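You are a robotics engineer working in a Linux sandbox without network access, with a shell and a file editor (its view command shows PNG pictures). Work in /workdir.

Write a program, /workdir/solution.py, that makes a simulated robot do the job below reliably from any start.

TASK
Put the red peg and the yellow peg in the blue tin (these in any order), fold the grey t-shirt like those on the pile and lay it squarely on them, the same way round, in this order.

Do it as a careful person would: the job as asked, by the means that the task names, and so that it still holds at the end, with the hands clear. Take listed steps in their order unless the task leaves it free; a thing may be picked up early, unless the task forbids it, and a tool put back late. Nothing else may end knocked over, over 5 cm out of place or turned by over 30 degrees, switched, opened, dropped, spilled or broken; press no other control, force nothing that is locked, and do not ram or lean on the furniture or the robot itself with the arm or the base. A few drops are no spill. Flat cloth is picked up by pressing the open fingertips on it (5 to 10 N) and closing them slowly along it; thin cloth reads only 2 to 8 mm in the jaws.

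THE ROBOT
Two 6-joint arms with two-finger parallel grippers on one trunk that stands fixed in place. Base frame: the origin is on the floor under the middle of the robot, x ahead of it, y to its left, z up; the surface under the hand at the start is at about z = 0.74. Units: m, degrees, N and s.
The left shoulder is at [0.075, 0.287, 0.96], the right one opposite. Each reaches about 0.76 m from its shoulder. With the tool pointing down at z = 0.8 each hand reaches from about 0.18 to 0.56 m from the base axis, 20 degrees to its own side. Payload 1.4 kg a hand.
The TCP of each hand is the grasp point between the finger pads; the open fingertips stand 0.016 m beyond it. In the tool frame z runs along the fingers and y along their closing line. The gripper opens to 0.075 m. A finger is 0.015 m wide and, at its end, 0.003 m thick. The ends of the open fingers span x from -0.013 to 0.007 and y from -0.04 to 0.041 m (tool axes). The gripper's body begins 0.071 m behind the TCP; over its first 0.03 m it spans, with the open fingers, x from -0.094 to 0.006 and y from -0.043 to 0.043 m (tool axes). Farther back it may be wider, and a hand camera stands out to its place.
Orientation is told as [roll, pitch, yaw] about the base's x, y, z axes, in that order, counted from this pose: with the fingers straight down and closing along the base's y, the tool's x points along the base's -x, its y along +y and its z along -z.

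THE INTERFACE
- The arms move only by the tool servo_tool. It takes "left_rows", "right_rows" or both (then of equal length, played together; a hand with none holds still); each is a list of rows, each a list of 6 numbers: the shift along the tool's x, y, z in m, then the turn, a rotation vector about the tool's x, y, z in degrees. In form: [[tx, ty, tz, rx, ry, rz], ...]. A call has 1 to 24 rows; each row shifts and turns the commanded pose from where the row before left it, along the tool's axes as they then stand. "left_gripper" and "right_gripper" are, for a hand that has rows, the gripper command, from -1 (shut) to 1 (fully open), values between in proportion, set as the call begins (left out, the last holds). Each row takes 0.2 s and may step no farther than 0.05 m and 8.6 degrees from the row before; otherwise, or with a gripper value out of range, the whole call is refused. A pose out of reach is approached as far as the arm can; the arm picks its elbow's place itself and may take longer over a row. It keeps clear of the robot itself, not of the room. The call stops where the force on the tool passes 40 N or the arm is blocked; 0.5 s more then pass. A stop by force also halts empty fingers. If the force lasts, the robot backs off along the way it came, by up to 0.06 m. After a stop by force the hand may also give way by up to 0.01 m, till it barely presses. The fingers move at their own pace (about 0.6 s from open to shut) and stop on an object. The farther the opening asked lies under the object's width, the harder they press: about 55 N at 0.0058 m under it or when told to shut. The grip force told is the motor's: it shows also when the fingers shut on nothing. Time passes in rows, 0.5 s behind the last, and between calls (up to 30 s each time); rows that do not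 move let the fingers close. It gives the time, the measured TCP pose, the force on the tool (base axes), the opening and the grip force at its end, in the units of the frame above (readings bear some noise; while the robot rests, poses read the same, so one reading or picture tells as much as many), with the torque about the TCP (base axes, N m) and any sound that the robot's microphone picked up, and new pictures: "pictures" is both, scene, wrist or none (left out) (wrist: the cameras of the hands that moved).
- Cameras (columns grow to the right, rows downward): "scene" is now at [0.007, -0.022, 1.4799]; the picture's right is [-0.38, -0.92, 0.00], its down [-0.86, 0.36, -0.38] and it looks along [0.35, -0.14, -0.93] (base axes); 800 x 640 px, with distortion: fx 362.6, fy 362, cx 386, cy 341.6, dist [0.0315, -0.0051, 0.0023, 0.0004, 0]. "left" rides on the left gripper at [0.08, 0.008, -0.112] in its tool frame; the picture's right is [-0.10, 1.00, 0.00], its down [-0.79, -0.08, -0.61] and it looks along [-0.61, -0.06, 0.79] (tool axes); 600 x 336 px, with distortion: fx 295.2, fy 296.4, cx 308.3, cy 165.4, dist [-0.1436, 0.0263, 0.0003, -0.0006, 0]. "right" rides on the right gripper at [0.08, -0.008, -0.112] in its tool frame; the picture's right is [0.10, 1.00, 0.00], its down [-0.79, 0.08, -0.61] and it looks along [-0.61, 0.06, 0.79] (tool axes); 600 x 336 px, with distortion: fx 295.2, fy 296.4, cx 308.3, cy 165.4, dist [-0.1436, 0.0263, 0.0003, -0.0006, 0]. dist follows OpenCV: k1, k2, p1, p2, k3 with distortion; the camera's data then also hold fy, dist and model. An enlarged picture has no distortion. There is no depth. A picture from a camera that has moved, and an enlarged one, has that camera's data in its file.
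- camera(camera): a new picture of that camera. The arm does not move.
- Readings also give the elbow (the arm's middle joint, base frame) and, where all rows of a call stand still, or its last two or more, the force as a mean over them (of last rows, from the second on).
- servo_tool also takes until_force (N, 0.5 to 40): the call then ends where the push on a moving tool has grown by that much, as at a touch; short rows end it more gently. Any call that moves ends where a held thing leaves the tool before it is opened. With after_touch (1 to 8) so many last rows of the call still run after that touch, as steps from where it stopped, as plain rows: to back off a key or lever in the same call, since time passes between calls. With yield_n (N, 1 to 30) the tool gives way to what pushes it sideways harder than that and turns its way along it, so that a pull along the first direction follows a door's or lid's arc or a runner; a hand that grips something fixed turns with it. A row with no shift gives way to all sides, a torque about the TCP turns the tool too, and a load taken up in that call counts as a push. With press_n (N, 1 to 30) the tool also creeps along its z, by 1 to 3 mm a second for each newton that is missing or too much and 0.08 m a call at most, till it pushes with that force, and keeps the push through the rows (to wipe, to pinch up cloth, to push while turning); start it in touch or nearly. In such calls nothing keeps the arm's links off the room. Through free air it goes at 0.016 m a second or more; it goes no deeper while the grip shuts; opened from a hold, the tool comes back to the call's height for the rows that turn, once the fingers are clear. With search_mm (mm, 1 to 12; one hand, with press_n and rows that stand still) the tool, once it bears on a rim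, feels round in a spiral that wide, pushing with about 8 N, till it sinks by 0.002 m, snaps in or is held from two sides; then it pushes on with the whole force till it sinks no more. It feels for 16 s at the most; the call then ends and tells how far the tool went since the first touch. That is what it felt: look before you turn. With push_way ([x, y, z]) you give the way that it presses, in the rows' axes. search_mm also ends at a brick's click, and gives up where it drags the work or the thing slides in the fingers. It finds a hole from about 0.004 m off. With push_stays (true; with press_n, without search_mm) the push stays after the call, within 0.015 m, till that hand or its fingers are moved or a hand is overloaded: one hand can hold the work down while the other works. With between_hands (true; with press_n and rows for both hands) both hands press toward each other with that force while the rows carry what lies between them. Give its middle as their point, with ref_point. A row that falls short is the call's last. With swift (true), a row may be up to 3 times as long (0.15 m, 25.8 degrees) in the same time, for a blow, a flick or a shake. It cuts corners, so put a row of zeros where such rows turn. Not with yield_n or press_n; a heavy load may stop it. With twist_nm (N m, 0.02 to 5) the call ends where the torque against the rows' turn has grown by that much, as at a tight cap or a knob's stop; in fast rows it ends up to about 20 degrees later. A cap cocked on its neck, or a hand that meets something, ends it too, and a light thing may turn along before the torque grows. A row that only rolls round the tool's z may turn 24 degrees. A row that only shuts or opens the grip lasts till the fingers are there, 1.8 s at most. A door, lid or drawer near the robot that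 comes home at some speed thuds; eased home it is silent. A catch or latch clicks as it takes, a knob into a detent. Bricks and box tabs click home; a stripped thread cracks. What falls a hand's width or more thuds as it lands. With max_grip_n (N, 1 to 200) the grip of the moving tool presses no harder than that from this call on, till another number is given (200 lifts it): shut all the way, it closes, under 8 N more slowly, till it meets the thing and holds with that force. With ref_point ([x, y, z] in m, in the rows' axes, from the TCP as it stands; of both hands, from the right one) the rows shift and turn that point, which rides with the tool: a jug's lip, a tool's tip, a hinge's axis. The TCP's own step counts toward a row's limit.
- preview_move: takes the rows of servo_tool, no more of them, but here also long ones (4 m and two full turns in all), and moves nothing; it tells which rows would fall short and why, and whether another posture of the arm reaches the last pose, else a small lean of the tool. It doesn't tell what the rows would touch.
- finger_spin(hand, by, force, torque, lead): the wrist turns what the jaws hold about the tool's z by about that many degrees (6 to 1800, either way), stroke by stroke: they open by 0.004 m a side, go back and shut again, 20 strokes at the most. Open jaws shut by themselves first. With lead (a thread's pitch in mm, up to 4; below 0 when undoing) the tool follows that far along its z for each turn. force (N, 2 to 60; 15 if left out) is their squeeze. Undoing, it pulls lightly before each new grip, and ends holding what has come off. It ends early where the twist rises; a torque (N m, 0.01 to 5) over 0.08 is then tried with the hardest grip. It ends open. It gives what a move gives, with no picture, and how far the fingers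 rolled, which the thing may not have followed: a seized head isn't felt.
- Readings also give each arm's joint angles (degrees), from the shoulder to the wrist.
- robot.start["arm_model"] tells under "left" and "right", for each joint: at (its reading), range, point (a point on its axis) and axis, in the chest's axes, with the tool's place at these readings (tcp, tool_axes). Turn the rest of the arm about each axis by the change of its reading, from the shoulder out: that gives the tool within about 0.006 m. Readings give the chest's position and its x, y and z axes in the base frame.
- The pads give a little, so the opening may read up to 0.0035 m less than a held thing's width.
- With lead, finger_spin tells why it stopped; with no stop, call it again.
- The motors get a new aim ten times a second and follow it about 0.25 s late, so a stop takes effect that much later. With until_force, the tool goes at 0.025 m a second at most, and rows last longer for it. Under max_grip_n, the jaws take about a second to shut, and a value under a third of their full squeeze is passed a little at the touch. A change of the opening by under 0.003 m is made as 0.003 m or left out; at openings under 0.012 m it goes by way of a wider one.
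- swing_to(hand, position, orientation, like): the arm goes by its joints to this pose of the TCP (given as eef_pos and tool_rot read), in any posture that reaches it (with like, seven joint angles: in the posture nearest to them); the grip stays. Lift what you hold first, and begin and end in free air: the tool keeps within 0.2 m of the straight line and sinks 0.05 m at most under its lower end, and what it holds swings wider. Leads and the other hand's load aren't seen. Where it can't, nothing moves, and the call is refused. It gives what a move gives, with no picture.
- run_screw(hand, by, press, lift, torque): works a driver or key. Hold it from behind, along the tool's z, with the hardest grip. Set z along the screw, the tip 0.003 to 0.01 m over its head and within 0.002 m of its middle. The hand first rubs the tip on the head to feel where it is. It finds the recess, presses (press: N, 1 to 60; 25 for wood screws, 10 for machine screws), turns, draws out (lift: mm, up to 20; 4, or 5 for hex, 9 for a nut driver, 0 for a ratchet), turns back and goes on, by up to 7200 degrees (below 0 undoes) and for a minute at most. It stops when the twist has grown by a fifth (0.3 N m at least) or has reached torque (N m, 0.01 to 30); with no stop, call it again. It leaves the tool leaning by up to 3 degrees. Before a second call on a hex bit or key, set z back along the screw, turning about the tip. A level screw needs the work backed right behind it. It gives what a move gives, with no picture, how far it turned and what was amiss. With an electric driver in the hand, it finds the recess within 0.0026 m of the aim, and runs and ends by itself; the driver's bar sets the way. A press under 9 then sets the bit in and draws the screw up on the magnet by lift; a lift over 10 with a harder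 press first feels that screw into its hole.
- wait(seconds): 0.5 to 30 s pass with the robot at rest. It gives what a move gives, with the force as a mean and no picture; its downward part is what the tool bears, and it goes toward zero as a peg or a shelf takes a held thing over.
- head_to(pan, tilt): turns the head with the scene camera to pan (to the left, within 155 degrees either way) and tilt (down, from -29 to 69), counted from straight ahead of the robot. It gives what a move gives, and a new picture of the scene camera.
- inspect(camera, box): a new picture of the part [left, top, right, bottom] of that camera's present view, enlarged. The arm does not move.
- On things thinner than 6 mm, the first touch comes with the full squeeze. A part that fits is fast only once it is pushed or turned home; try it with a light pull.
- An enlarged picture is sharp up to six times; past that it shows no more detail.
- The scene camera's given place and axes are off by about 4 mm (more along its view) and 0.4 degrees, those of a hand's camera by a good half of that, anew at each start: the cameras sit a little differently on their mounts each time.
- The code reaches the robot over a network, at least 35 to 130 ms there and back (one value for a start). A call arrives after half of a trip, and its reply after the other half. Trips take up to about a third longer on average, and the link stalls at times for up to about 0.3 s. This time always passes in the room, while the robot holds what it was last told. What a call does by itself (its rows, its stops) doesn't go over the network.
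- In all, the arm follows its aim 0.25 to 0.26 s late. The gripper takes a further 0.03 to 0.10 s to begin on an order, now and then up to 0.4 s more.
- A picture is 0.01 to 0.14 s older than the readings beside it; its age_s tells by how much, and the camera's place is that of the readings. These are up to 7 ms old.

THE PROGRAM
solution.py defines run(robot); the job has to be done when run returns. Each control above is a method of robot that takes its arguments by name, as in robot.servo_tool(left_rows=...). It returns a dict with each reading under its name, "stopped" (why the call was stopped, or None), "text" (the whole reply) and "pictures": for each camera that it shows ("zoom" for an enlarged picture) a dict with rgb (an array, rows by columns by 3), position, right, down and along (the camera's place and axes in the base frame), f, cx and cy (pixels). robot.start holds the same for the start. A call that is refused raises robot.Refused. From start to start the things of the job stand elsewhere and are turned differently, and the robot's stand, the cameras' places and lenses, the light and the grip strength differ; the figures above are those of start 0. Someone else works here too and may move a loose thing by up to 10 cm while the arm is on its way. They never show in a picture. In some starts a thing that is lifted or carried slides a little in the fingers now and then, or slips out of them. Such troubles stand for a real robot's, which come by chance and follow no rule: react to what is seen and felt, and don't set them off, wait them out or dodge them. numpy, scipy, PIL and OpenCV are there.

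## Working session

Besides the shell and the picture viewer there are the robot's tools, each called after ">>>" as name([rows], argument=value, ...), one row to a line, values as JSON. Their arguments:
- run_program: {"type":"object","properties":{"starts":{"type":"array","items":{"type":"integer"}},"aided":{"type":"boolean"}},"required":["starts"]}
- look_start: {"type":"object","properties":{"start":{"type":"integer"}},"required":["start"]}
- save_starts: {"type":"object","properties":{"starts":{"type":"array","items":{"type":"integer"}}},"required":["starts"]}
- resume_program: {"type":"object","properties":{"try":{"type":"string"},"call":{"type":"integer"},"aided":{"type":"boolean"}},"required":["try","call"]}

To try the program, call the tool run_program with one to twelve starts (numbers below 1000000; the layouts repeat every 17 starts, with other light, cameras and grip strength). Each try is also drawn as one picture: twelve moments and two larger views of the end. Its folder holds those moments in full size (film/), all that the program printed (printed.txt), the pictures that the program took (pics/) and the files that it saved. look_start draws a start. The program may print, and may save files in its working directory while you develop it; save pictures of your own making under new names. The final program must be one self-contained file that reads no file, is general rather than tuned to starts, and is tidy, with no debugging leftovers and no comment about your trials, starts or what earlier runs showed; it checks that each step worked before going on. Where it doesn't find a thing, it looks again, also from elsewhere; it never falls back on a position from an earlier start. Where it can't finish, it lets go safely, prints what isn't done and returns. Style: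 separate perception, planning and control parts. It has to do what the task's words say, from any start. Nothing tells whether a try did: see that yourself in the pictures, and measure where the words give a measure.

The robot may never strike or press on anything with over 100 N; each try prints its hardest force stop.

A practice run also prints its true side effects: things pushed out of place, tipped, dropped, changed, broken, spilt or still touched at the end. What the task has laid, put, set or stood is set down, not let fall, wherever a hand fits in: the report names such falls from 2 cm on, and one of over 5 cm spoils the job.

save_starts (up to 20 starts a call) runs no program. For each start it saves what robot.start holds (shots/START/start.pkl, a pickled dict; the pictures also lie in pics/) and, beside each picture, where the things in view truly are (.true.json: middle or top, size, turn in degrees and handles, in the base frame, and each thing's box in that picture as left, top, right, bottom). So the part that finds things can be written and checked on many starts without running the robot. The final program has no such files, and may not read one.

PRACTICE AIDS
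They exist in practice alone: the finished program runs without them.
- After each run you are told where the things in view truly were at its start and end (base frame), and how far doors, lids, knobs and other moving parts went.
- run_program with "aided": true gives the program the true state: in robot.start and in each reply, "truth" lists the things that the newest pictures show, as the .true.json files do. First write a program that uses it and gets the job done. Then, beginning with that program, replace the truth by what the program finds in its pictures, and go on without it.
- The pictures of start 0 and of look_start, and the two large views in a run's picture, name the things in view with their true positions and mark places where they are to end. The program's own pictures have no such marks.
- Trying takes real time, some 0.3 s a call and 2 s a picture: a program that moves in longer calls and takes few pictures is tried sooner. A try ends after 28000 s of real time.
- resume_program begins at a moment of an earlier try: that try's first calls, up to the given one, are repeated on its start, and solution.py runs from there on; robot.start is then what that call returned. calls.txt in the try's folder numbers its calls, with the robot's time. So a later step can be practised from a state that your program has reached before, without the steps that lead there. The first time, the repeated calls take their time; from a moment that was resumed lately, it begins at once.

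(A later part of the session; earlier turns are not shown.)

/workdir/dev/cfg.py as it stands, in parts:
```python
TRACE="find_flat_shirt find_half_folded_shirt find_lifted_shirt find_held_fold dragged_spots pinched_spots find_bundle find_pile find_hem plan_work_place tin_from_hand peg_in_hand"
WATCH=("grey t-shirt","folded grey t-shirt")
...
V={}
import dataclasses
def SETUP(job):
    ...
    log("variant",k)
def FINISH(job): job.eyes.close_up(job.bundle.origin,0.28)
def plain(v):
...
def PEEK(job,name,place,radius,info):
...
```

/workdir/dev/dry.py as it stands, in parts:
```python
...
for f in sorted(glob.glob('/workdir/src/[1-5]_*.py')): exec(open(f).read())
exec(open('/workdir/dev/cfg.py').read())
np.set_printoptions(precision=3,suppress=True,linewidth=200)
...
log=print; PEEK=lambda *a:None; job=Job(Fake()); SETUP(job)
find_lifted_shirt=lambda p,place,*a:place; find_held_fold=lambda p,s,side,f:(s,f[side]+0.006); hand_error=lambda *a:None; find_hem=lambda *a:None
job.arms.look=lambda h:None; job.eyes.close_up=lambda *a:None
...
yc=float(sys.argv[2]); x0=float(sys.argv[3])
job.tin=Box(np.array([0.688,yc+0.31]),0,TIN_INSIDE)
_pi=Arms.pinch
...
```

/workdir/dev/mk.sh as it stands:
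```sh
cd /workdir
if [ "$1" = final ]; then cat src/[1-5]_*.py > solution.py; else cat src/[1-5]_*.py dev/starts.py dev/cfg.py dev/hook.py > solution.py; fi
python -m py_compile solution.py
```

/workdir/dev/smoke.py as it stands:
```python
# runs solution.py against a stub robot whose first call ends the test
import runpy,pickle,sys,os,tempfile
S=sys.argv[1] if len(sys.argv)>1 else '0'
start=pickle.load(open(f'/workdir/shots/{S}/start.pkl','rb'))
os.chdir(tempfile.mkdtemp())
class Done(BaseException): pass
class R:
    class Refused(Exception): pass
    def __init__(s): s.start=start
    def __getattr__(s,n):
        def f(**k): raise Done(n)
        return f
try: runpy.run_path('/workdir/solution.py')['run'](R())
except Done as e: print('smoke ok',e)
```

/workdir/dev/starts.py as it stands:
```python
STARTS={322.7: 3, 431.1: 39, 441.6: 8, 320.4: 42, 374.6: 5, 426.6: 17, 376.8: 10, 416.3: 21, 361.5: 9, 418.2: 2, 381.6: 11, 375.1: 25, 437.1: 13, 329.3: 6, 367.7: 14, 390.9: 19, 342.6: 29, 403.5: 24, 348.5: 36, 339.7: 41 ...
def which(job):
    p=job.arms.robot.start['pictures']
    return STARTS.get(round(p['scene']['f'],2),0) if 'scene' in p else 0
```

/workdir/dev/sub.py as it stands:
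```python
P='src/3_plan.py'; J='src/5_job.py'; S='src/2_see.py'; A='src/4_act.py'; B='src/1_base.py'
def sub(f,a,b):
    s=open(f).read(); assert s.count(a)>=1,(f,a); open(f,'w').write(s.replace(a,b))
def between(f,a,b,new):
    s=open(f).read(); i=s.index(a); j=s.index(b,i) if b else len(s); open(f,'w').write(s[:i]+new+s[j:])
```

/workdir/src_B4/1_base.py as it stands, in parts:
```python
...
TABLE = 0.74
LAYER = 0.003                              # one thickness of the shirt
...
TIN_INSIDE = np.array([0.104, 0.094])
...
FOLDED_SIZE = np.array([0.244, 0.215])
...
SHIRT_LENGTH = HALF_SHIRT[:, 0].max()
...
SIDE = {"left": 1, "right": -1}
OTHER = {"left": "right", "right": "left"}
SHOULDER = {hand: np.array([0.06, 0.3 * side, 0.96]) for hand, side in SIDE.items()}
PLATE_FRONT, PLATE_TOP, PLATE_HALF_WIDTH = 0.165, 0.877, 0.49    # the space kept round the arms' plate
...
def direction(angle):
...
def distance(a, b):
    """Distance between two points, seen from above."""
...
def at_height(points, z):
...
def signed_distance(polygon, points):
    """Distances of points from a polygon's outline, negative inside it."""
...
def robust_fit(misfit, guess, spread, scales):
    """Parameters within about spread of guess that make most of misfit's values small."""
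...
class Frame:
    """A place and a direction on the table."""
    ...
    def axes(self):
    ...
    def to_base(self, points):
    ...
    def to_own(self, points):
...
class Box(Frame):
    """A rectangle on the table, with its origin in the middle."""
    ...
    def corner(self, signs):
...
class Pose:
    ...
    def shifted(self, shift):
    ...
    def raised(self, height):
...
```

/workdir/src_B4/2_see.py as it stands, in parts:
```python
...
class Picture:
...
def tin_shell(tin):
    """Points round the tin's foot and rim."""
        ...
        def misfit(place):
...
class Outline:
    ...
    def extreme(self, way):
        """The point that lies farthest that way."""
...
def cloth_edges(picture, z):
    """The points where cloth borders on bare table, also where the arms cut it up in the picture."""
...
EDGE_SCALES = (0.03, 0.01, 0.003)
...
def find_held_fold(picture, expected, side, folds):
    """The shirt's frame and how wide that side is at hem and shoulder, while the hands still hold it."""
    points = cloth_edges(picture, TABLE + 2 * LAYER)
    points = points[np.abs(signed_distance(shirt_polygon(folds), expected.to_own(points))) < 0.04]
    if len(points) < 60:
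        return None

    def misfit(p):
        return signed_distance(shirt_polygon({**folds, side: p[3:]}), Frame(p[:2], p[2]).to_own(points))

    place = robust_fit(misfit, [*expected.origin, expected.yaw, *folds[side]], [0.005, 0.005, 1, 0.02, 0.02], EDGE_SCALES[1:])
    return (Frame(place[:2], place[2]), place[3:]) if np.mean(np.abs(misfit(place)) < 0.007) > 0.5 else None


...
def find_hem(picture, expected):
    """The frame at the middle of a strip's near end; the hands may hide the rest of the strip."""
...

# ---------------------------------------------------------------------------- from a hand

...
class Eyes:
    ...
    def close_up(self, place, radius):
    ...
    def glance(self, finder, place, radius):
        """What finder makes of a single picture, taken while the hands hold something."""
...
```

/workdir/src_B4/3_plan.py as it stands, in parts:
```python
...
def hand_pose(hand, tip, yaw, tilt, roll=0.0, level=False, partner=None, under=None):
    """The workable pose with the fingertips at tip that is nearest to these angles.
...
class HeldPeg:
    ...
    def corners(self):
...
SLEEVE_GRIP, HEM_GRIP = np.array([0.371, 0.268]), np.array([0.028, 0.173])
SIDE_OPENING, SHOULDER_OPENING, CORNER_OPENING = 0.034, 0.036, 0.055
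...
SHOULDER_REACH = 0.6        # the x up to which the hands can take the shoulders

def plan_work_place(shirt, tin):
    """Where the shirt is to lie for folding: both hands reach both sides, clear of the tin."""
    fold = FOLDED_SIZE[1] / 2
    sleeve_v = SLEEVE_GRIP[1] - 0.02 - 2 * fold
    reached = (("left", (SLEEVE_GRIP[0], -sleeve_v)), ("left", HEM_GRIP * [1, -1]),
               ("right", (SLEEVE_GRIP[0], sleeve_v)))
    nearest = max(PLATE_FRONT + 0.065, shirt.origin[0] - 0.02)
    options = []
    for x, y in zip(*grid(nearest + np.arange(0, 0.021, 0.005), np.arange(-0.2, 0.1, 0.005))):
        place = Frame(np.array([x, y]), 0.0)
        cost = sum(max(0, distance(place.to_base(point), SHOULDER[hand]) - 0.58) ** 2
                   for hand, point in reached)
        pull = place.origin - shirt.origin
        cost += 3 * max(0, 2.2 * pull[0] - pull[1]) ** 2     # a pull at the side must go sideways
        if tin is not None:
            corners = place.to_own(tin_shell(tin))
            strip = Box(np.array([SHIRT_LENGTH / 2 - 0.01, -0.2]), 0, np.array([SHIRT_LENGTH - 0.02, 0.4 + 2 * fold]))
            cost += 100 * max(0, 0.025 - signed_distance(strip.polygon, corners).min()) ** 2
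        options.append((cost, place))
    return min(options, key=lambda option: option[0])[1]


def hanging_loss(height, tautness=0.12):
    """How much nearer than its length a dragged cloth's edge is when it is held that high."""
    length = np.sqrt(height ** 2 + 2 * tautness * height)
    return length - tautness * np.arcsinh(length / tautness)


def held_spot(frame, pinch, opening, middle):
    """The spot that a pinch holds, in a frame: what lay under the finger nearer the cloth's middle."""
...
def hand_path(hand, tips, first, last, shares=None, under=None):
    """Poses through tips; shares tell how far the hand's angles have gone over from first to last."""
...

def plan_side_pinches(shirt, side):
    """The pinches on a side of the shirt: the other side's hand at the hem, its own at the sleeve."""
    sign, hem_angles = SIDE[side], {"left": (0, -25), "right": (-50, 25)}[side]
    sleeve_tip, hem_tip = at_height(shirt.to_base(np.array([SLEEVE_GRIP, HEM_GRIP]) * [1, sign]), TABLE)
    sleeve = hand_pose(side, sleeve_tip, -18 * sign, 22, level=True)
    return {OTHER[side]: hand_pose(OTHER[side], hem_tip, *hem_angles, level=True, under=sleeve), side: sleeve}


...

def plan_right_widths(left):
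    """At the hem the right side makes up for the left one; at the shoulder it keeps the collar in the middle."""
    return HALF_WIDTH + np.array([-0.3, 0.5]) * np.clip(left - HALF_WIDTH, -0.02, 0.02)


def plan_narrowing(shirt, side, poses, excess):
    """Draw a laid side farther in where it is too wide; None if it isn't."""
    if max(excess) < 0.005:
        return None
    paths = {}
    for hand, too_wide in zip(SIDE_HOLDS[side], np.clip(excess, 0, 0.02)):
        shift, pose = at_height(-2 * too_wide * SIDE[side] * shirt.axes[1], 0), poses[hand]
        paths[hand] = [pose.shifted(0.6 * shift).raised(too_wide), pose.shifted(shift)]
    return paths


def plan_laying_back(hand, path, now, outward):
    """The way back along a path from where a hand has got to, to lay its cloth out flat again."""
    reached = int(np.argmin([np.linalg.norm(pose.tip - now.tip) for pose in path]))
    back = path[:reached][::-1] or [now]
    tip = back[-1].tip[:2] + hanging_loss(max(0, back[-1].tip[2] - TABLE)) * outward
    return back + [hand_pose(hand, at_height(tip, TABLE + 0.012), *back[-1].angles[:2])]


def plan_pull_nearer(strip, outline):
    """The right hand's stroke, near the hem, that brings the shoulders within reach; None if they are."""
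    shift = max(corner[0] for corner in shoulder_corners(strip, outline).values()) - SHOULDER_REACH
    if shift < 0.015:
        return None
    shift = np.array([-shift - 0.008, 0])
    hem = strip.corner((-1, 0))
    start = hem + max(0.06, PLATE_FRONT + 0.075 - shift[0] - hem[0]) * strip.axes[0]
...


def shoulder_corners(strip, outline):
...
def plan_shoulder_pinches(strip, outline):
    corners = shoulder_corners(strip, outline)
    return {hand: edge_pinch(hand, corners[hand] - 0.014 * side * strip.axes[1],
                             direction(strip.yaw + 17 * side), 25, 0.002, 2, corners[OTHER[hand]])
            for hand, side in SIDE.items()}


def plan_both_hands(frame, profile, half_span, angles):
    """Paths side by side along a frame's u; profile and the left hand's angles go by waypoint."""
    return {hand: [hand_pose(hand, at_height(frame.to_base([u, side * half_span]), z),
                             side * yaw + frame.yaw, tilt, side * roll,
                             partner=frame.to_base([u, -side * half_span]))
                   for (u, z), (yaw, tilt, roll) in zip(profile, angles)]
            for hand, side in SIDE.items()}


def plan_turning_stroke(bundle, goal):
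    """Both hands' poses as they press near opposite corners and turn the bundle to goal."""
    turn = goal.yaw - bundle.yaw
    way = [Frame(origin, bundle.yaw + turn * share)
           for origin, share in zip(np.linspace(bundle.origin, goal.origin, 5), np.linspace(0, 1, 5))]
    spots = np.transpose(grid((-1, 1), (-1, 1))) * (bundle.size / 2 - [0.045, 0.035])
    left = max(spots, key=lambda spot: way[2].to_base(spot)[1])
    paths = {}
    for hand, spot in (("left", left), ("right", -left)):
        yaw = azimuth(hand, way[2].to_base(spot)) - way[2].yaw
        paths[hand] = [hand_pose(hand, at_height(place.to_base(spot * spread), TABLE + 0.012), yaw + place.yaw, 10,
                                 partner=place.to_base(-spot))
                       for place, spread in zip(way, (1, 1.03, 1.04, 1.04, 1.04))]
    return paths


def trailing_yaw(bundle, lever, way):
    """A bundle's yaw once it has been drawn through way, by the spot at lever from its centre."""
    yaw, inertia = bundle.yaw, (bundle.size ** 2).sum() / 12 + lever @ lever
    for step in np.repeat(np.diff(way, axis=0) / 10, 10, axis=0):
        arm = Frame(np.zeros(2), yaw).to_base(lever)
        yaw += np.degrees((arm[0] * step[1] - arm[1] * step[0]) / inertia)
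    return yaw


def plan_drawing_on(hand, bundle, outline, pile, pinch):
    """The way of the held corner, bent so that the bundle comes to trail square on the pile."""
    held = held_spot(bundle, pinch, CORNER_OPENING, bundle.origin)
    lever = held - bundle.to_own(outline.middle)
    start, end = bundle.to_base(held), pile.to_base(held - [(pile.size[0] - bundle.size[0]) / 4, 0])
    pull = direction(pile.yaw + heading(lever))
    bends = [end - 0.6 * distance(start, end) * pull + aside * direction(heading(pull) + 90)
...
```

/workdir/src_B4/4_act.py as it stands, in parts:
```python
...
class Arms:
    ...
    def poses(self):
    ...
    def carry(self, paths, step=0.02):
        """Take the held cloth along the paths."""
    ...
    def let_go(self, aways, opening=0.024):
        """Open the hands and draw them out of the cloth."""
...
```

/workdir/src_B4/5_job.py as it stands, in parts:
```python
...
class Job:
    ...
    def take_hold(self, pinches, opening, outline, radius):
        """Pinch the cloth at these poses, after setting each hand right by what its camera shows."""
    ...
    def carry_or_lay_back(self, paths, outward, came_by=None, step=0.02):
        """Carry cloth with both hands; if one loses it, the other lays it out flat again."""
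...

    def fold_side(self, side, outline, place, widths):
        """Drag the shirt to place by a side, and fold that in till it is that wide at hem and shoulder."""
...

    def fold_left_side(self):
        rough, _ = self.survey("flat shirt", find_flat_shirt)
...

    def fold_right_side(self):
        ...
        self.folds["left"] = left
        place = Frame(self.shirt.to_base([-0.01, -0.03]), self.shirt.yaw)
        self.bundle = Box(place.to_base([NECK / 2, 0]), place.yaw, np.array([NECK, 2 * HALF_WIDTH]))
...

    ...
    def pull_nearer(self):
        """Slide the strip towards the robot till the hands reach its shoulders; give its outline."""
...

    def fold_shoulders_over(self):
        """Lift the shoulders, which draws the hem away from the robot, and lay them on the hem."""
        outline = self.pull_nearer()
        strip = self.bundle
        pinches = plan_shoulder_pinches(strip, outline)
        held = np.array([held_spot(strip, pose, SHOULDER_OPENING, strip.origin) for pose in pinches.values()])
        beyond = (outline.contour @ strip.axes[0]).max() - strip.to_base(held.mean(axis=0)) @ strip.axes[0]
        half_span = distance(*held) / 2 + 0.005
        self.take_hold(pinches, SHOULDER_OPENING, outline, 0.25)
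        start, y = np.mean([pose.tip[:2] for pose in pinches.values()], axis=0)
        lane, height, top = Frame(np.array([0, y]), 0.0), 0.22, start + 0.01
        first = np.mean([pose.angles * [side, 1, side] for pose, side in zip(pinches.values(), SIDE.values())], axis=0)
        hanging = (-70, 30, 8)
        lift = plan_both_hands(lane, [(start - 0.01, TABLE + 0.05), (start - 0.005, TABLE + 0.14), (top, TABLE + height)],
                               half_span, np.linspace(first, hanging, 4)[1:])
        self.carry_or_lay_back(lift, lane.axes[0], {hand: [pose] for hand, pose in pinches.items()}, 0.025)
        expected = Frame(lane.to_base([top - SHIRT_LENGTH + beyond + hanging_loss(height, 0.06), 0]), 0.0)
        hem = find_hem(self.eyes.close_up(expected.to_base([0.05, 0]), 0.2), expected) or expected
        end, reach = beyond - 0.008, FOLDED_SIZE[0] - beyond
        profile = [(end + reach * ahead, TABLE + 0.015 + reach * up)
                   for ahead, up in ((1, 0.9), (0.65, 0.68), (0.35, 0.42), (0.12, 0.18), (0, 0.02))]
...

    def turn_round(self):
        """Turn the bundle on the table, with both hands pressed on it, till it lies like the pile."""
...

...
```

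```bash
cd /workdir && python - <<'E'
exec(open('dev/sub.py').read())
between(P,'def plan_work_place','def hanging_loss','''def plan_work_place(shirt, tin):
    """Where the shirt is to lie for folding: each hand reaches the hem's other corner squarely.

    The collar is swung to the right as far as it takes to keep the tin clear.
    """
    right_hem = np.array([max(PLATE_FRONT + 0.07, shirt.origin[0] + 0.008), -0.138])
    swept = Box(np.array([SHIRT_LENGTH / 2 - 0.01, -0.2]), 0, np.array([SHIRT_LENGTH - 0.02, 0.4 + FOLDED_SIZE[1]]))
    for yaw in range(-3, -25, -1):
        place = Frame(right_hem - Frame(np.zeros(2), yaw).to_base(HEM_GRIP * [1, -1]), yaw)
        if signed_distance(swept.polygon, place.to_own(tin_shell(tin))).min() > 0.025:
            break
    return place


def plan_straightening(shirt):
    """Where the half-folded shirt is drawn to by its right side: away from the tin, and straight."""
    pivot = np.array([SLEEVE_GRIP[0], 0])
    return Frame(shirt.to_base(pivot - [0, 0.03]) - pivot, 0.0)


''')
between(P,'def plan_side_pinches','def plan_right_widths','''def side_angles(angles, side, frame):
    """A hand's angles, given for a frame's left side, as they are on that side."""
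    return np.multiply(angles, [SIDE[side], 1, SIDE[side]]) + [frame.yaw, 0, 0]


@dataclass(frozen=True)
class SideHold:
    """How a hand carries its part of the shirt's left side."""
    grip: np.ndarray    # where it pinches
    height: float       # while it drags the shirt
    loss: float         # how much nearer than its length the cloth then is
    tautening: float    # how far it is shifted towards the collar
    pinching: tuple     # its angles as it pinches,
    dragging: tuple     # while it drags
    laying: tuple       # and as it lays the side down
    way_over: tuple     # (past the fold, height) in lengths of the flap, and the share of its turn


# The hem's flap is short and stiff: it is lifted till it hangs, and then lowered from above.
HEM_HOLD = SideHold(HEM_GRIP, 0.04, 0.004, 0.002, (0, -25, 0), (5, -10, 30), (5, -12, 38),
                    ((0, 1, 0.6), (0.5, 1.3, 1), (0.9, 0.75, 1), (1, 0, 1)))
SLEEVE_HOLD = SideHold(SLEEVE_GRIP, 0.115, 0.021, 0.005, (-18, 22, 0), (-5, 28, 0), (-30, 40, 0),
                       ((0, 0.87, 0.25), (0.5, 0.75, 0.5), (0.87, 0.43, 0.75), (0.985, 0.15, 1)))
SIDE_HOLDS = {side: {OTHER[side]: HEM_HOLD, side: SLEEVE_HOLD} for side in SIDE}
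LAYING_HEIGHT = 0.023


def plan_side_pinches(shirt, side):
    """The pinches on a side of the shirt: the other side's hand at the hem, its own at the sleeve."""
    return {hand: hand_pose(hand, at_height(shirt.to_base(hold.grip * [1, SIDE[side]]), TABLE),
                            *side_angles(hold.pinching, side, shirt), level=True)
            for hand, hold in SIDE_HOLDS[side].items()}


def side_paths(side, tips, first, last, shares):
    """Both hands' paths along a side; the hand at the hem keeps clear of the arm that reaches past."""
    paths = {}
    for hand in (side, OTHER[side]):
        paths[hand] = hand_path(hand, tips[hand], first[hand], last[hand], shares.get(hand), paths.get(side))
    return paths


def pinched_spots(shirt, side, pinches):
    """The spots of a side, in the shirt's frame, that these pinches take."""
    middle = shirt.to_base([SHIRT_LENGTH / 2, 0])
    return {hand: held_spot(shirt, pinches[hand], SIDE_OPENING, middle) + [hold.tautening, 0]
            for hand, hold in SIDE_HOLDS[side].items()}


def dragged_spots(shirt, side, spots, poses):
    """Those spots, set right by where the hands are once they have drawn the cloth taut."""
    own = {hand: shirt.to_own(pose.tip) for hand, pose in poses.items()}
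    return {hand: np.array([(spots[hand][0] + own[hand][0]) / 2, own[hand][1] + SIDE[side] * hold.loss])
            for hand, hold in SIDE_HOLDS[side].items()}


def plan_side_drag(shirt, place, side, pinches):
    """Lift a side and drag the shirt to its place by it."""
    sign, holds, tips = SIDE[side], SIDE_HOLDS[side], {}
    for hand, spot in pinched_spots(shirt, side, pinches).items():
        hold = holds[hand]
        start = pinches[hand].tip[:2] - sign * hanging_loss(hold.height) * shirt.axes[1]
        end = place.to_base(spot - [0, sign * 1.3 * hold.loss])
        tips[hand] = at_height(np.linspace(start, end, 3), TABLE + hold.height)
    return side_paths(side, tips, {hand: pose.angles for hand, pose in pinches.items()},
                      {hand: side_angles(hold.dragging, side, place) for hand, hold in holds.items()}, {})


def plan_side_fold(shirt, side, spots, widths):
    """Take the held spots over, so that the side is left that wide at the hem and at the shoulder."""
    sign, holds, tips = SIDE[side], SIDE_HOLDS[side], {}
    for (hand, hold), width in zip(holds.items(), widths):
        flap = sign * spots[hand][1] - width
        tips[hand] = [at_height(shirt.to_base([spots[hand][0], sign * (width - past * flap)]),
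                                TABLE + max(LAYING_HEIGHT, 0.006 + up * flap)) for past, up, _ in hold.way_over]
    return side_paths(side, tips, {hand: side_angles(hold.dragging, side, shirt) for hand, hold in holds.items()},
                      {hand: side_angles(hold.laying, side, shirt) for hand, hold in holds.items()},
                      {hand: [share for _, _, share in hold.way_over] for hand, hold in holds.items()})


''')
between(P,'def plan_narrowing','def plan_laying_back','''def plan_drawing_in(poses, inward, excess):
    """Draw a laid flap farther over, by each hand as far as the fold lies too far out there."""
    paths = {}
    for hand, too_far in excess.items():
        too_far = np.clip(too_far, 0, 0.02)
        shift = at_height(2 * too_far * inward, 0)
        paths[hand] = [poses[hand].shifted(0.6 * shift).raised(too_far), poses[hand].shifted(shift)]
    return paths


''')
sub(P,'''    shift = max(corner[0] for corner in shoulder_corners(strip, outline).values()) - SHOULDER_REACH
''','''    corners = shoulder_corners(strip, outline)
    shift = max(np.mean([corner[0] for corner in corners.values()]) - SHOULDER_REACH,
                *(distance(corner, SHOULDER[hand]) - SHOULDER_REACH - 0.03 for hand, corner in corners.items()))
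''')
between(P,'def plan_both_hands','def plan_turning_stroke','''def plan_both_hands(frame, profile, half_span, angles):
    """Paths side by side along a frame's u; profile and the left hand's angles go by waypoint."""
    return {hand: [hand_pose(hand, at_height(frame.to_base([u, side * half_span]), z),
                             *side_angles(lean, hand, frame), partner=frame.to_base([u, -side * half_span]))
                   for (u, z), lean in zip(profile, angles)]
            for hand, side in SIDE.items()}


class ShoulderFold:
    """Lift the shoulders, which draws the hem away from the robot, and lay them on the hem."""

    HEIGHT = 0.22
    HANGING, LAYING = (-70, 30, 8), (-90, 25, 18)       # the left hand's angles
    LENGTH = 0.232                                      # from hem to fold, with the collar on the hem

    def __init__(self, strip, outline):
        self.pinches = plan_shoulder_pinches(strip, outline)
        self.lane = Frame(np.mean([pose.tip[:2] for pose in self.pinches.values()], axis=0), strip.yaw)
        held = np.array([held_spot(self.lane, pose, SHOULDER_OPENING, strip.origin) for pose in self.pinches.values()])
        collar = self.lane.to_own([outline.extreme(direction(strip.yaw + 12 * side)) for side in SIDE.values()])
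        self.collar = collar.mean(axis=0) - held.mean(axis=0)
        self.half_span = distance(*held) / 2 + 0.005

    def lift(self):
        first = np.mean([(pose.angles - [self.lane.yaw, 0, 0]) * [SIDE[hand], 1, SIDE[hand]]
                         for hand, pose in self.pinches.items()], axis=0)
        profile = [(-0.01, TABLE + 0.05), (-0.005, TABLE + 0.14), (0.01, TABLE + self.HEIGHT)]
        return plan_both_hands(self.lane, profile, self.half_span, np.linspace(first, self.HANGING, 4)[1:])

    def hem_when_lifted(self):
        u = 0.01 + self.collar[0] - SHIRT_LENGTH + hanging_loss(self.HEIGHT, 0.06)
        return Frame(self.lane.to_base([u, 0]), self.lane.yaw)

    def over(self, hem):
        """The way over; it ends a little short, and aside as far as it takes to centre the collar."""
        end, reach = self.collar[0] + 0.006, FOLDED_SIZE[0] - self.collar[0]
        profile = [(end + reach * ahead, TABLE + 0.015 + reach * up)
                   for ahead, up in ((1, 0.9), (0.65, 0.68), (0.35, 0.42), (0.12, 0.18), (0, 0.02))]
        aside = -np.clip(1.6 * self.collar[1], -0.02, 0.02) - 0.005
        return plan_both_hands(Frame(hem.to_base([0, aside]), hem.yaw), profile, self.half_span,
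                               np.linspace(self.HANGING, self.LAYING, 5))


''')
sub(S,'''# ---------------------------------------------------------------------------- from a hand''','''def find_far_fold(picture, hem):
    """How far from the hem the fold lies on the left and on the right; the hands may hide the rest."""
    points = hem.to_own(cloth_edges(picture, TABLE + 3 * LAYER))
    u, v = points[(np.abs(points - [FOLDED_SIZE[0], 0]) < [0.05, 0.085]).all(axis=1)].T
    if len(u) < 25:
        return None
    return robust_fit(lambda ends: np.interp(-v, [-0.09, 0.09], ends) - u, [np.median(u)] * 2, [0.03] * 2, EDGE_SCALES)


# ---------------------------------------------------------------------------- from a hand''')
between(J,'    def fold_side(self','    def fold_left_side','''    def draw_in(self, hands, inward, excess_in, place, radius):
        """Draw a laid flap over till its fold is in line; excess_in tells from a picture how far it isn't."""
        for _ in range(2):
            excess = self.eyes.glance(excess_in, place, radius)
            if excess is None or max(excess) < 0.005:
                return
            self.arms.carry(plan_drawing_in(self.arms.poses(), inward, dict(zip(hands, excess))))

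    def fold_side(self, side, outline, place, widths):
        """Drag the shirt to place by a side, and fold that in till it is that wide at hem and shoulder."""
        arms, outward = self.arms, SIDE[side] * place.axes[1]
        middle = place.to_base([SHIRT_LENGTH / 2, 0])
        pinches = plan_side_pinches(self.shirt, side)
        self.take_hold(pinches, SIDE_OPENING, outline, 0.4)
        spots, drag = pinched_spots(self.shirt, side, pinches), plan_side_drag(self.shirt, place, side, pinches)
        self.shirt = place
        self.carry_or_lay_back(drag, outward)
        seen = self.eyes.glance(lambda picture: find_lifted_shirt(picture, place, side, self.folds), middle, 0.38)
        if seen is not None:
            self.shirt, spots = seen, dragged_spots(seen, side, spots, arms.poses())
        over = plan_side_fold(self.shirt, side, spots, widths + V["margin"][side])
        self.carry_or_lay_back(over, outward, {hand: path[-1:] for hand, path in drag.items()})

        def excess_in(picture):
            held = find_held_fold(picture, self.shirt, side, {**self.folds, side: widths})
            return None if held is None else held - widths

        self.draw_in(SIDE_HOLDS[side], -outward, excess_in, middle, 0.38)
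        arms.let_go({side: at_height(-0.03 * outward, 0.003), OTHER[side]: at_height(-0.015 * outward, 0.006)})

''')
sub(S,'''"""The shirt's frame and how wide that side is at hem and shoulder, while the hands still hold it."""''','''"""How wide that side is at hem and shoulder, while the hands still hold it."""''')
sub(S,'return (Frame(place[:2], place[2]), place[3:]) if np.mean(np.abs(misfit(place)) < 0.007) > 0.5 else None','return place[3:] if np.mean(np.abs(misfit(place)) < 0.007) > 0.5 else None')
sub(J,'place = Frame(self.shirt.to_base([-0.01, -0.03]), self.shirt.yaw)','place = plan_straightening(self.shirt)')
between(J,'    def fold_shoulders_over','    def turn_round','''    def fold_shoulders_over(self):
        outline = self.pull_nearer()
        fold = ShoulderFold(self.bundle, outline)
        self.take_hold(fold.pinches, SHOULDER_OPENING, outline, 0.25)
        lift, expected = fold.lift(), fold.hem_when_lifted()
        self.carry_or_lay_back(lift, fold.lane.axes[0], {hand: [pose] for hand, pose in fold.pinches.items()}, 0.025)
        hem = self.eyes.glance(lambda picture: find_hem(picture, expected), expected.to_base([0.05, 0]), 0.2) or expected
        self.carry_or_lay_back(fold.over(hem), fold.lane.axes[0], lift, 0.025)
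        folded = Box(hem.to_base([fold.LENGTH / 2, 0]), hem.yaw + 180, FOLDED_SIZE)

        def excess_in(picture):
            ends = find_far_fold(picture, hem)
            return None if ends is None else ends - fold.LENGTH

        self.draw_in(SIDE, -hem.axes[0], excess_in, folded.origin, 0.25)
        PEEK(self, "laid", folded.origin, 0.28, dict(hem=hem, strip=self.bundle, collar=fold.collar))
        self.bundle = folded
        self.arms.let_go({hand: at_height(-0.04 * hem.axes[0], 0.003) for hand in SIDE})

''')
s=open('dev/cfg.py').read()
a=s.index('import dataclasses'); b=s.index('def FINISH')
s=s[:a]+'''ORDER=[0,7,12,22,2,8, 17,24,39,36,4,5]
def SETUP(job):
    k=ORDER.index(which(job))//6
    V.update(margin=dict(left=np.array([0.004,0.01]),right=np.array([0.004,0.004])))
    if k==1: globals()['plan_straightening']=lambda s:Frame(s.to_base([0,-0.03]),max(s.yaw,-8)) if s.yaw>-12 else Frame(s.to_base([0.371,-0.03])-0.371*direction(-8),-8)
    log("variant",k)
'''+s[b:]
s=s.replace('find_hem ','find_hem find_far_fold ').replace(' pinched_spots','').replace('def FINISH(job): job.eyes.close_up(job.bundle.origin,0.28)','def FINISH(job): job.bundle and job.eyes.close_up(job.bundle.origin,0.28)')
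open('dev/cfg.py','w').write(s)
s=open('dev/dry.py').read()
s=s.replace('lambda p,s,side,f:(s,f[side]+0.006)','lambda p,s,side,f:f[side]+0.001; find_far_fold=lambda *a:np.array([0.233,0.233])').replace("job.tin=Box(np.array([0.688,yc+0.31]),0,TIN_INSIDE)","job.tin=Box(np.array(eval(sys.argv[5]) if len(sys.argv)>5 else [0.688,yc+0.31]),-20,TIN_INSIDE)")
open('dev/dry.py','w').write(s)
E
sh dev/mk.sh; python dev/dry.py 7 -0.23 0.184 '[2,3,4]'; python dev/dry.py 39 -0.18 0.184 '[2,3,4]' '[0.585,0.18]'
```

```text
variant 0
== fold the shirt's left side in
   PINCH r [ 0.212 -0.057  0.74 ] [ -0. -25.  -2.] 0.0
   r [ 0.21 -0.06  0.74](0, -25, -2)
   PINCH l [0.555 0.038 0.74 ] [-18.  22.  -2.] 0.0
   l [0.55 0.04 0.74](-18, 22, -2)
   l [ 0.55 -0.01  0.86](-20, 30, 0) [0.62 0.05 0.86](-23, 36, 0) [0.69 0.12 0.86](-25, 46, 0)
   r [ 0.21 -0.07  0.78](-5, -20, 10) [0.28 0.05 0.78](-10, -15, 20) [0.35 0.17 0.78](-15, -10, 30)
   l [0.65 0.01 0.86](-31, 47, 0) [ 0.63 -0.05  0.85](-37, 48, 0) [ 0.62 -0.09  0.8 ](-44, 49, 0) [ 0.61 -0.11  0.77](-50, 50, 4)
   r [0.33 0.12 0.79](-15, -11, 39) [0.32 0.1  0.81](-20, -12, 42) [0.32 0.08 0.78](-20, -12, 46) [0.32 0.08 0.76](-20, -4, 46)
   l [ 0.6  -0.14  0.77](-50, 50, 4)!5 [ 0.6  -0.14  0.83](-50, 54, 4)
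   r [0.31 0.07 0.77](-20, -4, 46) [0.31 0.07 0.83](-20, -4, 46)
== fold its right side in
   PINCH l [ 0.235 -0.138  0.74 ] [-15.  -7.   1.] 3.8
   l [ 0.24 -0.14  0.74](-15, -7, 1)!4
   PINCH r [ 0.525 -0.345  0.74 ] [-2. 22.  2.] 0.0
   r [ 0.52 -0.34  0.74](-2, 22, 2)
   r [ 0.54 -0.3   0.86](0, 24, 0) [ 0.57 -0.32  0.86](3, 26, 0) [ 0.61 -0.35  0.86](5, 28, 0)
   l [ 0.24 -0.13  0.78](-12, -8, -10) [ 0.25 -0.2   0.78](-8, -9, -20) [ 0.26 -0.27  0.78](-5, -8, -34)
   r [ 0.61 -0.23  0.86](11, 31, 0) [ 0.61 -0.16  0.85](18, 34, 0) [ 0.61 -0.11  0.8 ](24, 37, 0) [ 0.61 -0.1   0.77](30, 40, 0)
   l [ 0.26 -0.23  0.79](-5, -9, -39) [ 0.26 -0.21  0.81](0, -12, -42) [ 0.26 -0.19  0.78](0, -12, -46) [ 0.26 -0.18  0.76](0, -12, -46)
   r [ 0.61 -0.07  0.77](30, 40, 0) [ 0.61 -0.07  0.83](30, 40, 0)
   l [ 0.26 -0.17  0.77](0, -12, -46) [ 0.26 -0.17  0.83](0, -12, -46)
== fold its shoulders over
   r [ 0.35 -0.12  0.75](0, -10, 0)
   r [ 0.24 -0.12  0.75](0, -10, 0)
   r [ 0.24 -0.12  0.76](0, -10, 0) [ 0.24 -0.12  0.82](0, -10, 0)
   PINCH l [ 0.59  -0.03   0.748] [-68.  43.  -3.] 0.1
   l [ 0.59 -0.03  0.75](-68, 43, -3)
   PINCH r [ 0.59  -0.212  0.748] [73. 25.  3.] 5.1
   r [ 0.59 -0.21  0.75](73, 25, 3)!5
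   l [ 0.58 -0.03  0.79](-70, 35, 5) [ 0.59 -0.03  0.88](-70, 39, 9) [ 0.6  -0.03  0.96](-70, 46, 16)
   r [ 0.58 -0.21  0.79](70, 33, -1) [ 0.59 -0.21  0.88](70, 31, -5) [ 0.6  -0.21  0.96](70, 32, -12)
   l [ 0.54 -0.04  0.93](-70, 36, 8) [ 0.47 -0.04  0.89](-75, 29, 11) [ 0.41 -0.04  0.84](-80, 28, 13) [ 0.36 -0.04  0.79](-85, 26, 15) [ 0.34 -0.04  0.76](-90, 25, 18)
   r [ 0.54 -0.22  0.93](70, 30, -8) [ 0.47 -0.22  0.89](75, 29, -11) [ 0.41 -0.22  0.84](80, 28, -13) [ 0.36 -0.22  0.79](85, 26, -15) [ 0.34 -0.22  0.76](90, 25, -18)
   l [ 0.3  -0.04  0.76](-90, 25, 18) [ 0.3  -0.04  0.82](-90, 25, 18)
   r [ 0.3  -0.22  0.76](90, 25, -18) [ 0.3  -0.22  0.82](90, 25, -18)
variant 1
== fold the shirt's left side in
   PINCH r [ 0.212 -0.007  0.74 ] [ -0. -25.  -2.] 0.0
   r [ 0.21 -0.01  0.74](0, -25, -2)
   PINCH l [0.555 0.088 0.74 ] [-18.  22.  -2.] 0.0
   l [0.55 0.09 0.74](-18, 22, -2)
   l [0.55 0.04 0.86](-17, 24, 0) [0.6  0.12 0.86](-15, 26, 0) [0.64 0.2  0.86](-14, 30, 0)
   r [ 0.21 -0.02  0.78](-1, -20, 10) [0.25 0.08 0.78](-3, -15, 20) [0.29 0.18 0.78](-4, -10, 30)
   l [0.62 0.09 0.86](-20, 33, 0) [0.61 0.03 0.85](-26, 36, 0) [ 0.6  -0.02  0.8 ](-33, 37, 0) [ 0.6  -0.04  0.77](-39, 40, 0)
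   r [0.28 0.14 0.79](-4, -11, 35) [0.28 0.11 0.81](-4, -12, 38) [0.27 0.1  0.78](-4, -12, 42) [0.27 0.09 0.76](-4, -12, 42)
   l [ 0.59 -0.07  0.77](-39, 40, 0) [ 0.59 -0.07  0.83](-39, 42, 0)
   r [0.27 0.08 0.77](-4, -12, 42) [0.27 0.08 0.83](-4, -12, 42)
== fold its right side in
   PINCH l [ 0.235 -0.138  0.74 ] [  1. -15.   2.] 4.9
   l [ 0.24 -0.14  0.74](1, -15, 2)!5
   PINCH r [ 0.559 -0.285  0.74 ] [ 9. 22.  1.] 0.0
   r [ 0.56 -0.29  0.74](9, 22, 1)
   r [ 0.57 -0.24  0.86](5, 24, 0) [ 0.57 -0.25  0.86](1, 26, 0) [ 0.57 -0.27  0.86](-3, 28, 0)
   l [ 0.24 -0.13  0.78](-4, -13, -10) [ 0.24 -0.14  0.78](-8, -12, -20) [ 0.24 -0.15  0.78](-13, -10, -30)
   r [ 0.58 -0.15  0.86](3, 31, 0) [ 0.59 -0.08  0.85](9, 34, 0) [ 0.6  -0.03  0.8 ](16, 37, 0) [ 0.6  -0.02  0.77](22, 40, 0)
   l [ 0.24 -0.1   0.79](-13, -11, -35) [ 0.24 -0.08  0.81](-13, -12, -38) [ 0.25 -0.06  0.78](-13, -12, -38) [ 0.25 -0.06  0.76](-13, -12, -38)
   r [0.6  0.01 0.77](22, 40, 0) [0.6  0.01 0.83](22, 40, 0)
   l [ 0.25 -0.04  0.77](-13, -12, -38) [ 0.25 -0.04  0.83](-13, -12, -38)
== fold its shoulders over
   r [ 0.34 -0.01  0.75](-8, -10, 0)
   r [ 0.24 -0.01  0.75](-8, -10, 0)
   r [ 0.24 -0.01  0.76](-8, -10, 0) [ 0.24 -0.01  0.82](-8, -10, 0)
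   PINCH l [0.603 0.033 0.748] [-71.  41.  -3.] 3.7
   l [0.6  0.03 0.75](-71, 41, -3)!3
   PINCH r [ 0.577 -0.147  0.748] [65. 25.  4.] 0.0
   r [ 0.58 -0.15  0.75](65, 25, 4)
   l [0.59 0.03 0.79](-77, 34, 5) [0.6  0.03 0.88](-72, 37, 9) [0.61 0.03 0.96](-73, 44, 16)
   r [ 0.57 -0.14  0.79](61, 32, -1) [ 0.57 -0.15  0.88](61, 31, -5) [ 0.59 -0.15  0.96](62, 32, -8)
   l [0.55 0.03 0.94](-78, 34, 8) [0.48 0.04 0.89](-83, 29, 10) [0.42 0.05 0.84](-88, 28, 13) [0.38 0.06 0.79](-93, 26, 16) [0.35 0.06 0.76](-98, 25, 18)
   r [ 0.53 -0.15  0.94](62, 30, -8) [ 0.46 -0.14  0.89](67, 29, -10) [ 0.4  -0.13  0.84](72, 28, -13) [ 0.35 -0.12  0.79](77, 26, -16) [ 0.33 -0.12  0.76](82, 25, -18)
   l [0.31 0.06 0.76](-98, 25, 18) [0.31 0.06 0.82](-98, 25, 18)
   r [ 0.29 -0.11  0.76](82, 25, -18) [ 0.29 -0.11  0.82](82, 25, -18)
```

```bash
cd /workdir && sh dev/mk.sh && cat dev/cfg.py && python dev/smoke.py 7 2>&1 | tail -20; wc -l src/*.py
```

```text
TRACE="find_flat_shirt find_half_folded_shirt find_lifted_shirt find_held_fold dragged_spots find_bundle find_pile find_hem find_far_fold plan_work_place tin_from_hand peg_in_hand"
WATCH=("grey t-shirt","folded grey t-shirt")
STEPS=range(8)
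V={}
ORDER=[0,7,12,22,2,8, 17,24,39,36,4,5]
def SETUP(job):
    k=ORDER.index(which(job))//6
    V.update(margin=dict(left=np.array([0.004,0.01]),right=np.array([0.004,0.004])))
    if k==1: globals()['plan_straightening']=lambda s:Frame(s.to_base([0,-0.03]),max(s.yaw,-8)) if s.yaw>-12 else Frame(s.to_base([0.371,-0.03])-0.371*direction(-8),-8)
    log("variant",k)
def FINISH(job): job.bundle and job.eyes.close_up(job.bundle.origin,0.28)
def plain(v):
    if isinstance(v,dict): return {k:plain(x) for k,x in v.items()}
    if isinstance(v,Frame): return (*np.round(v.origin,4).tolist(),round(float(v.yaw),2))
    if isinstance(v,Pose): return (*np.round(v.tip,4).tolist(),*np.round(v.angles,1).tolist())
    if isinstance(v,np.ndarray): return np.round(v,4).tolist()
    if isinstance(v,(tuple,list)): return [plain(x) for x in v]
    if isinstance(v,np.floating): return float(v)
    return v
def PEEK(job,name,place,radius,info):
    job.eyes.close_up(place,radius); n=job.arms.robot.n
    log("PEEK",repr(dict(name=name,call=n,**plain(info),pose={h:plain(job.arms.pose(h)) for h in SIDE},w={h:job.arms.opening(h) for h in SIDE})))
    if name in("arc","onpile"):
        for h in SIDE:
            if job.arms.holds(h): job.arms.look(h)
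smoke ok servo_tool
  193 src/1_base.py
  487 src/2_see.py
  488 src/3_plan.py
  187 src/4_act.py
  310 src/5_job.py
 1665 total
```

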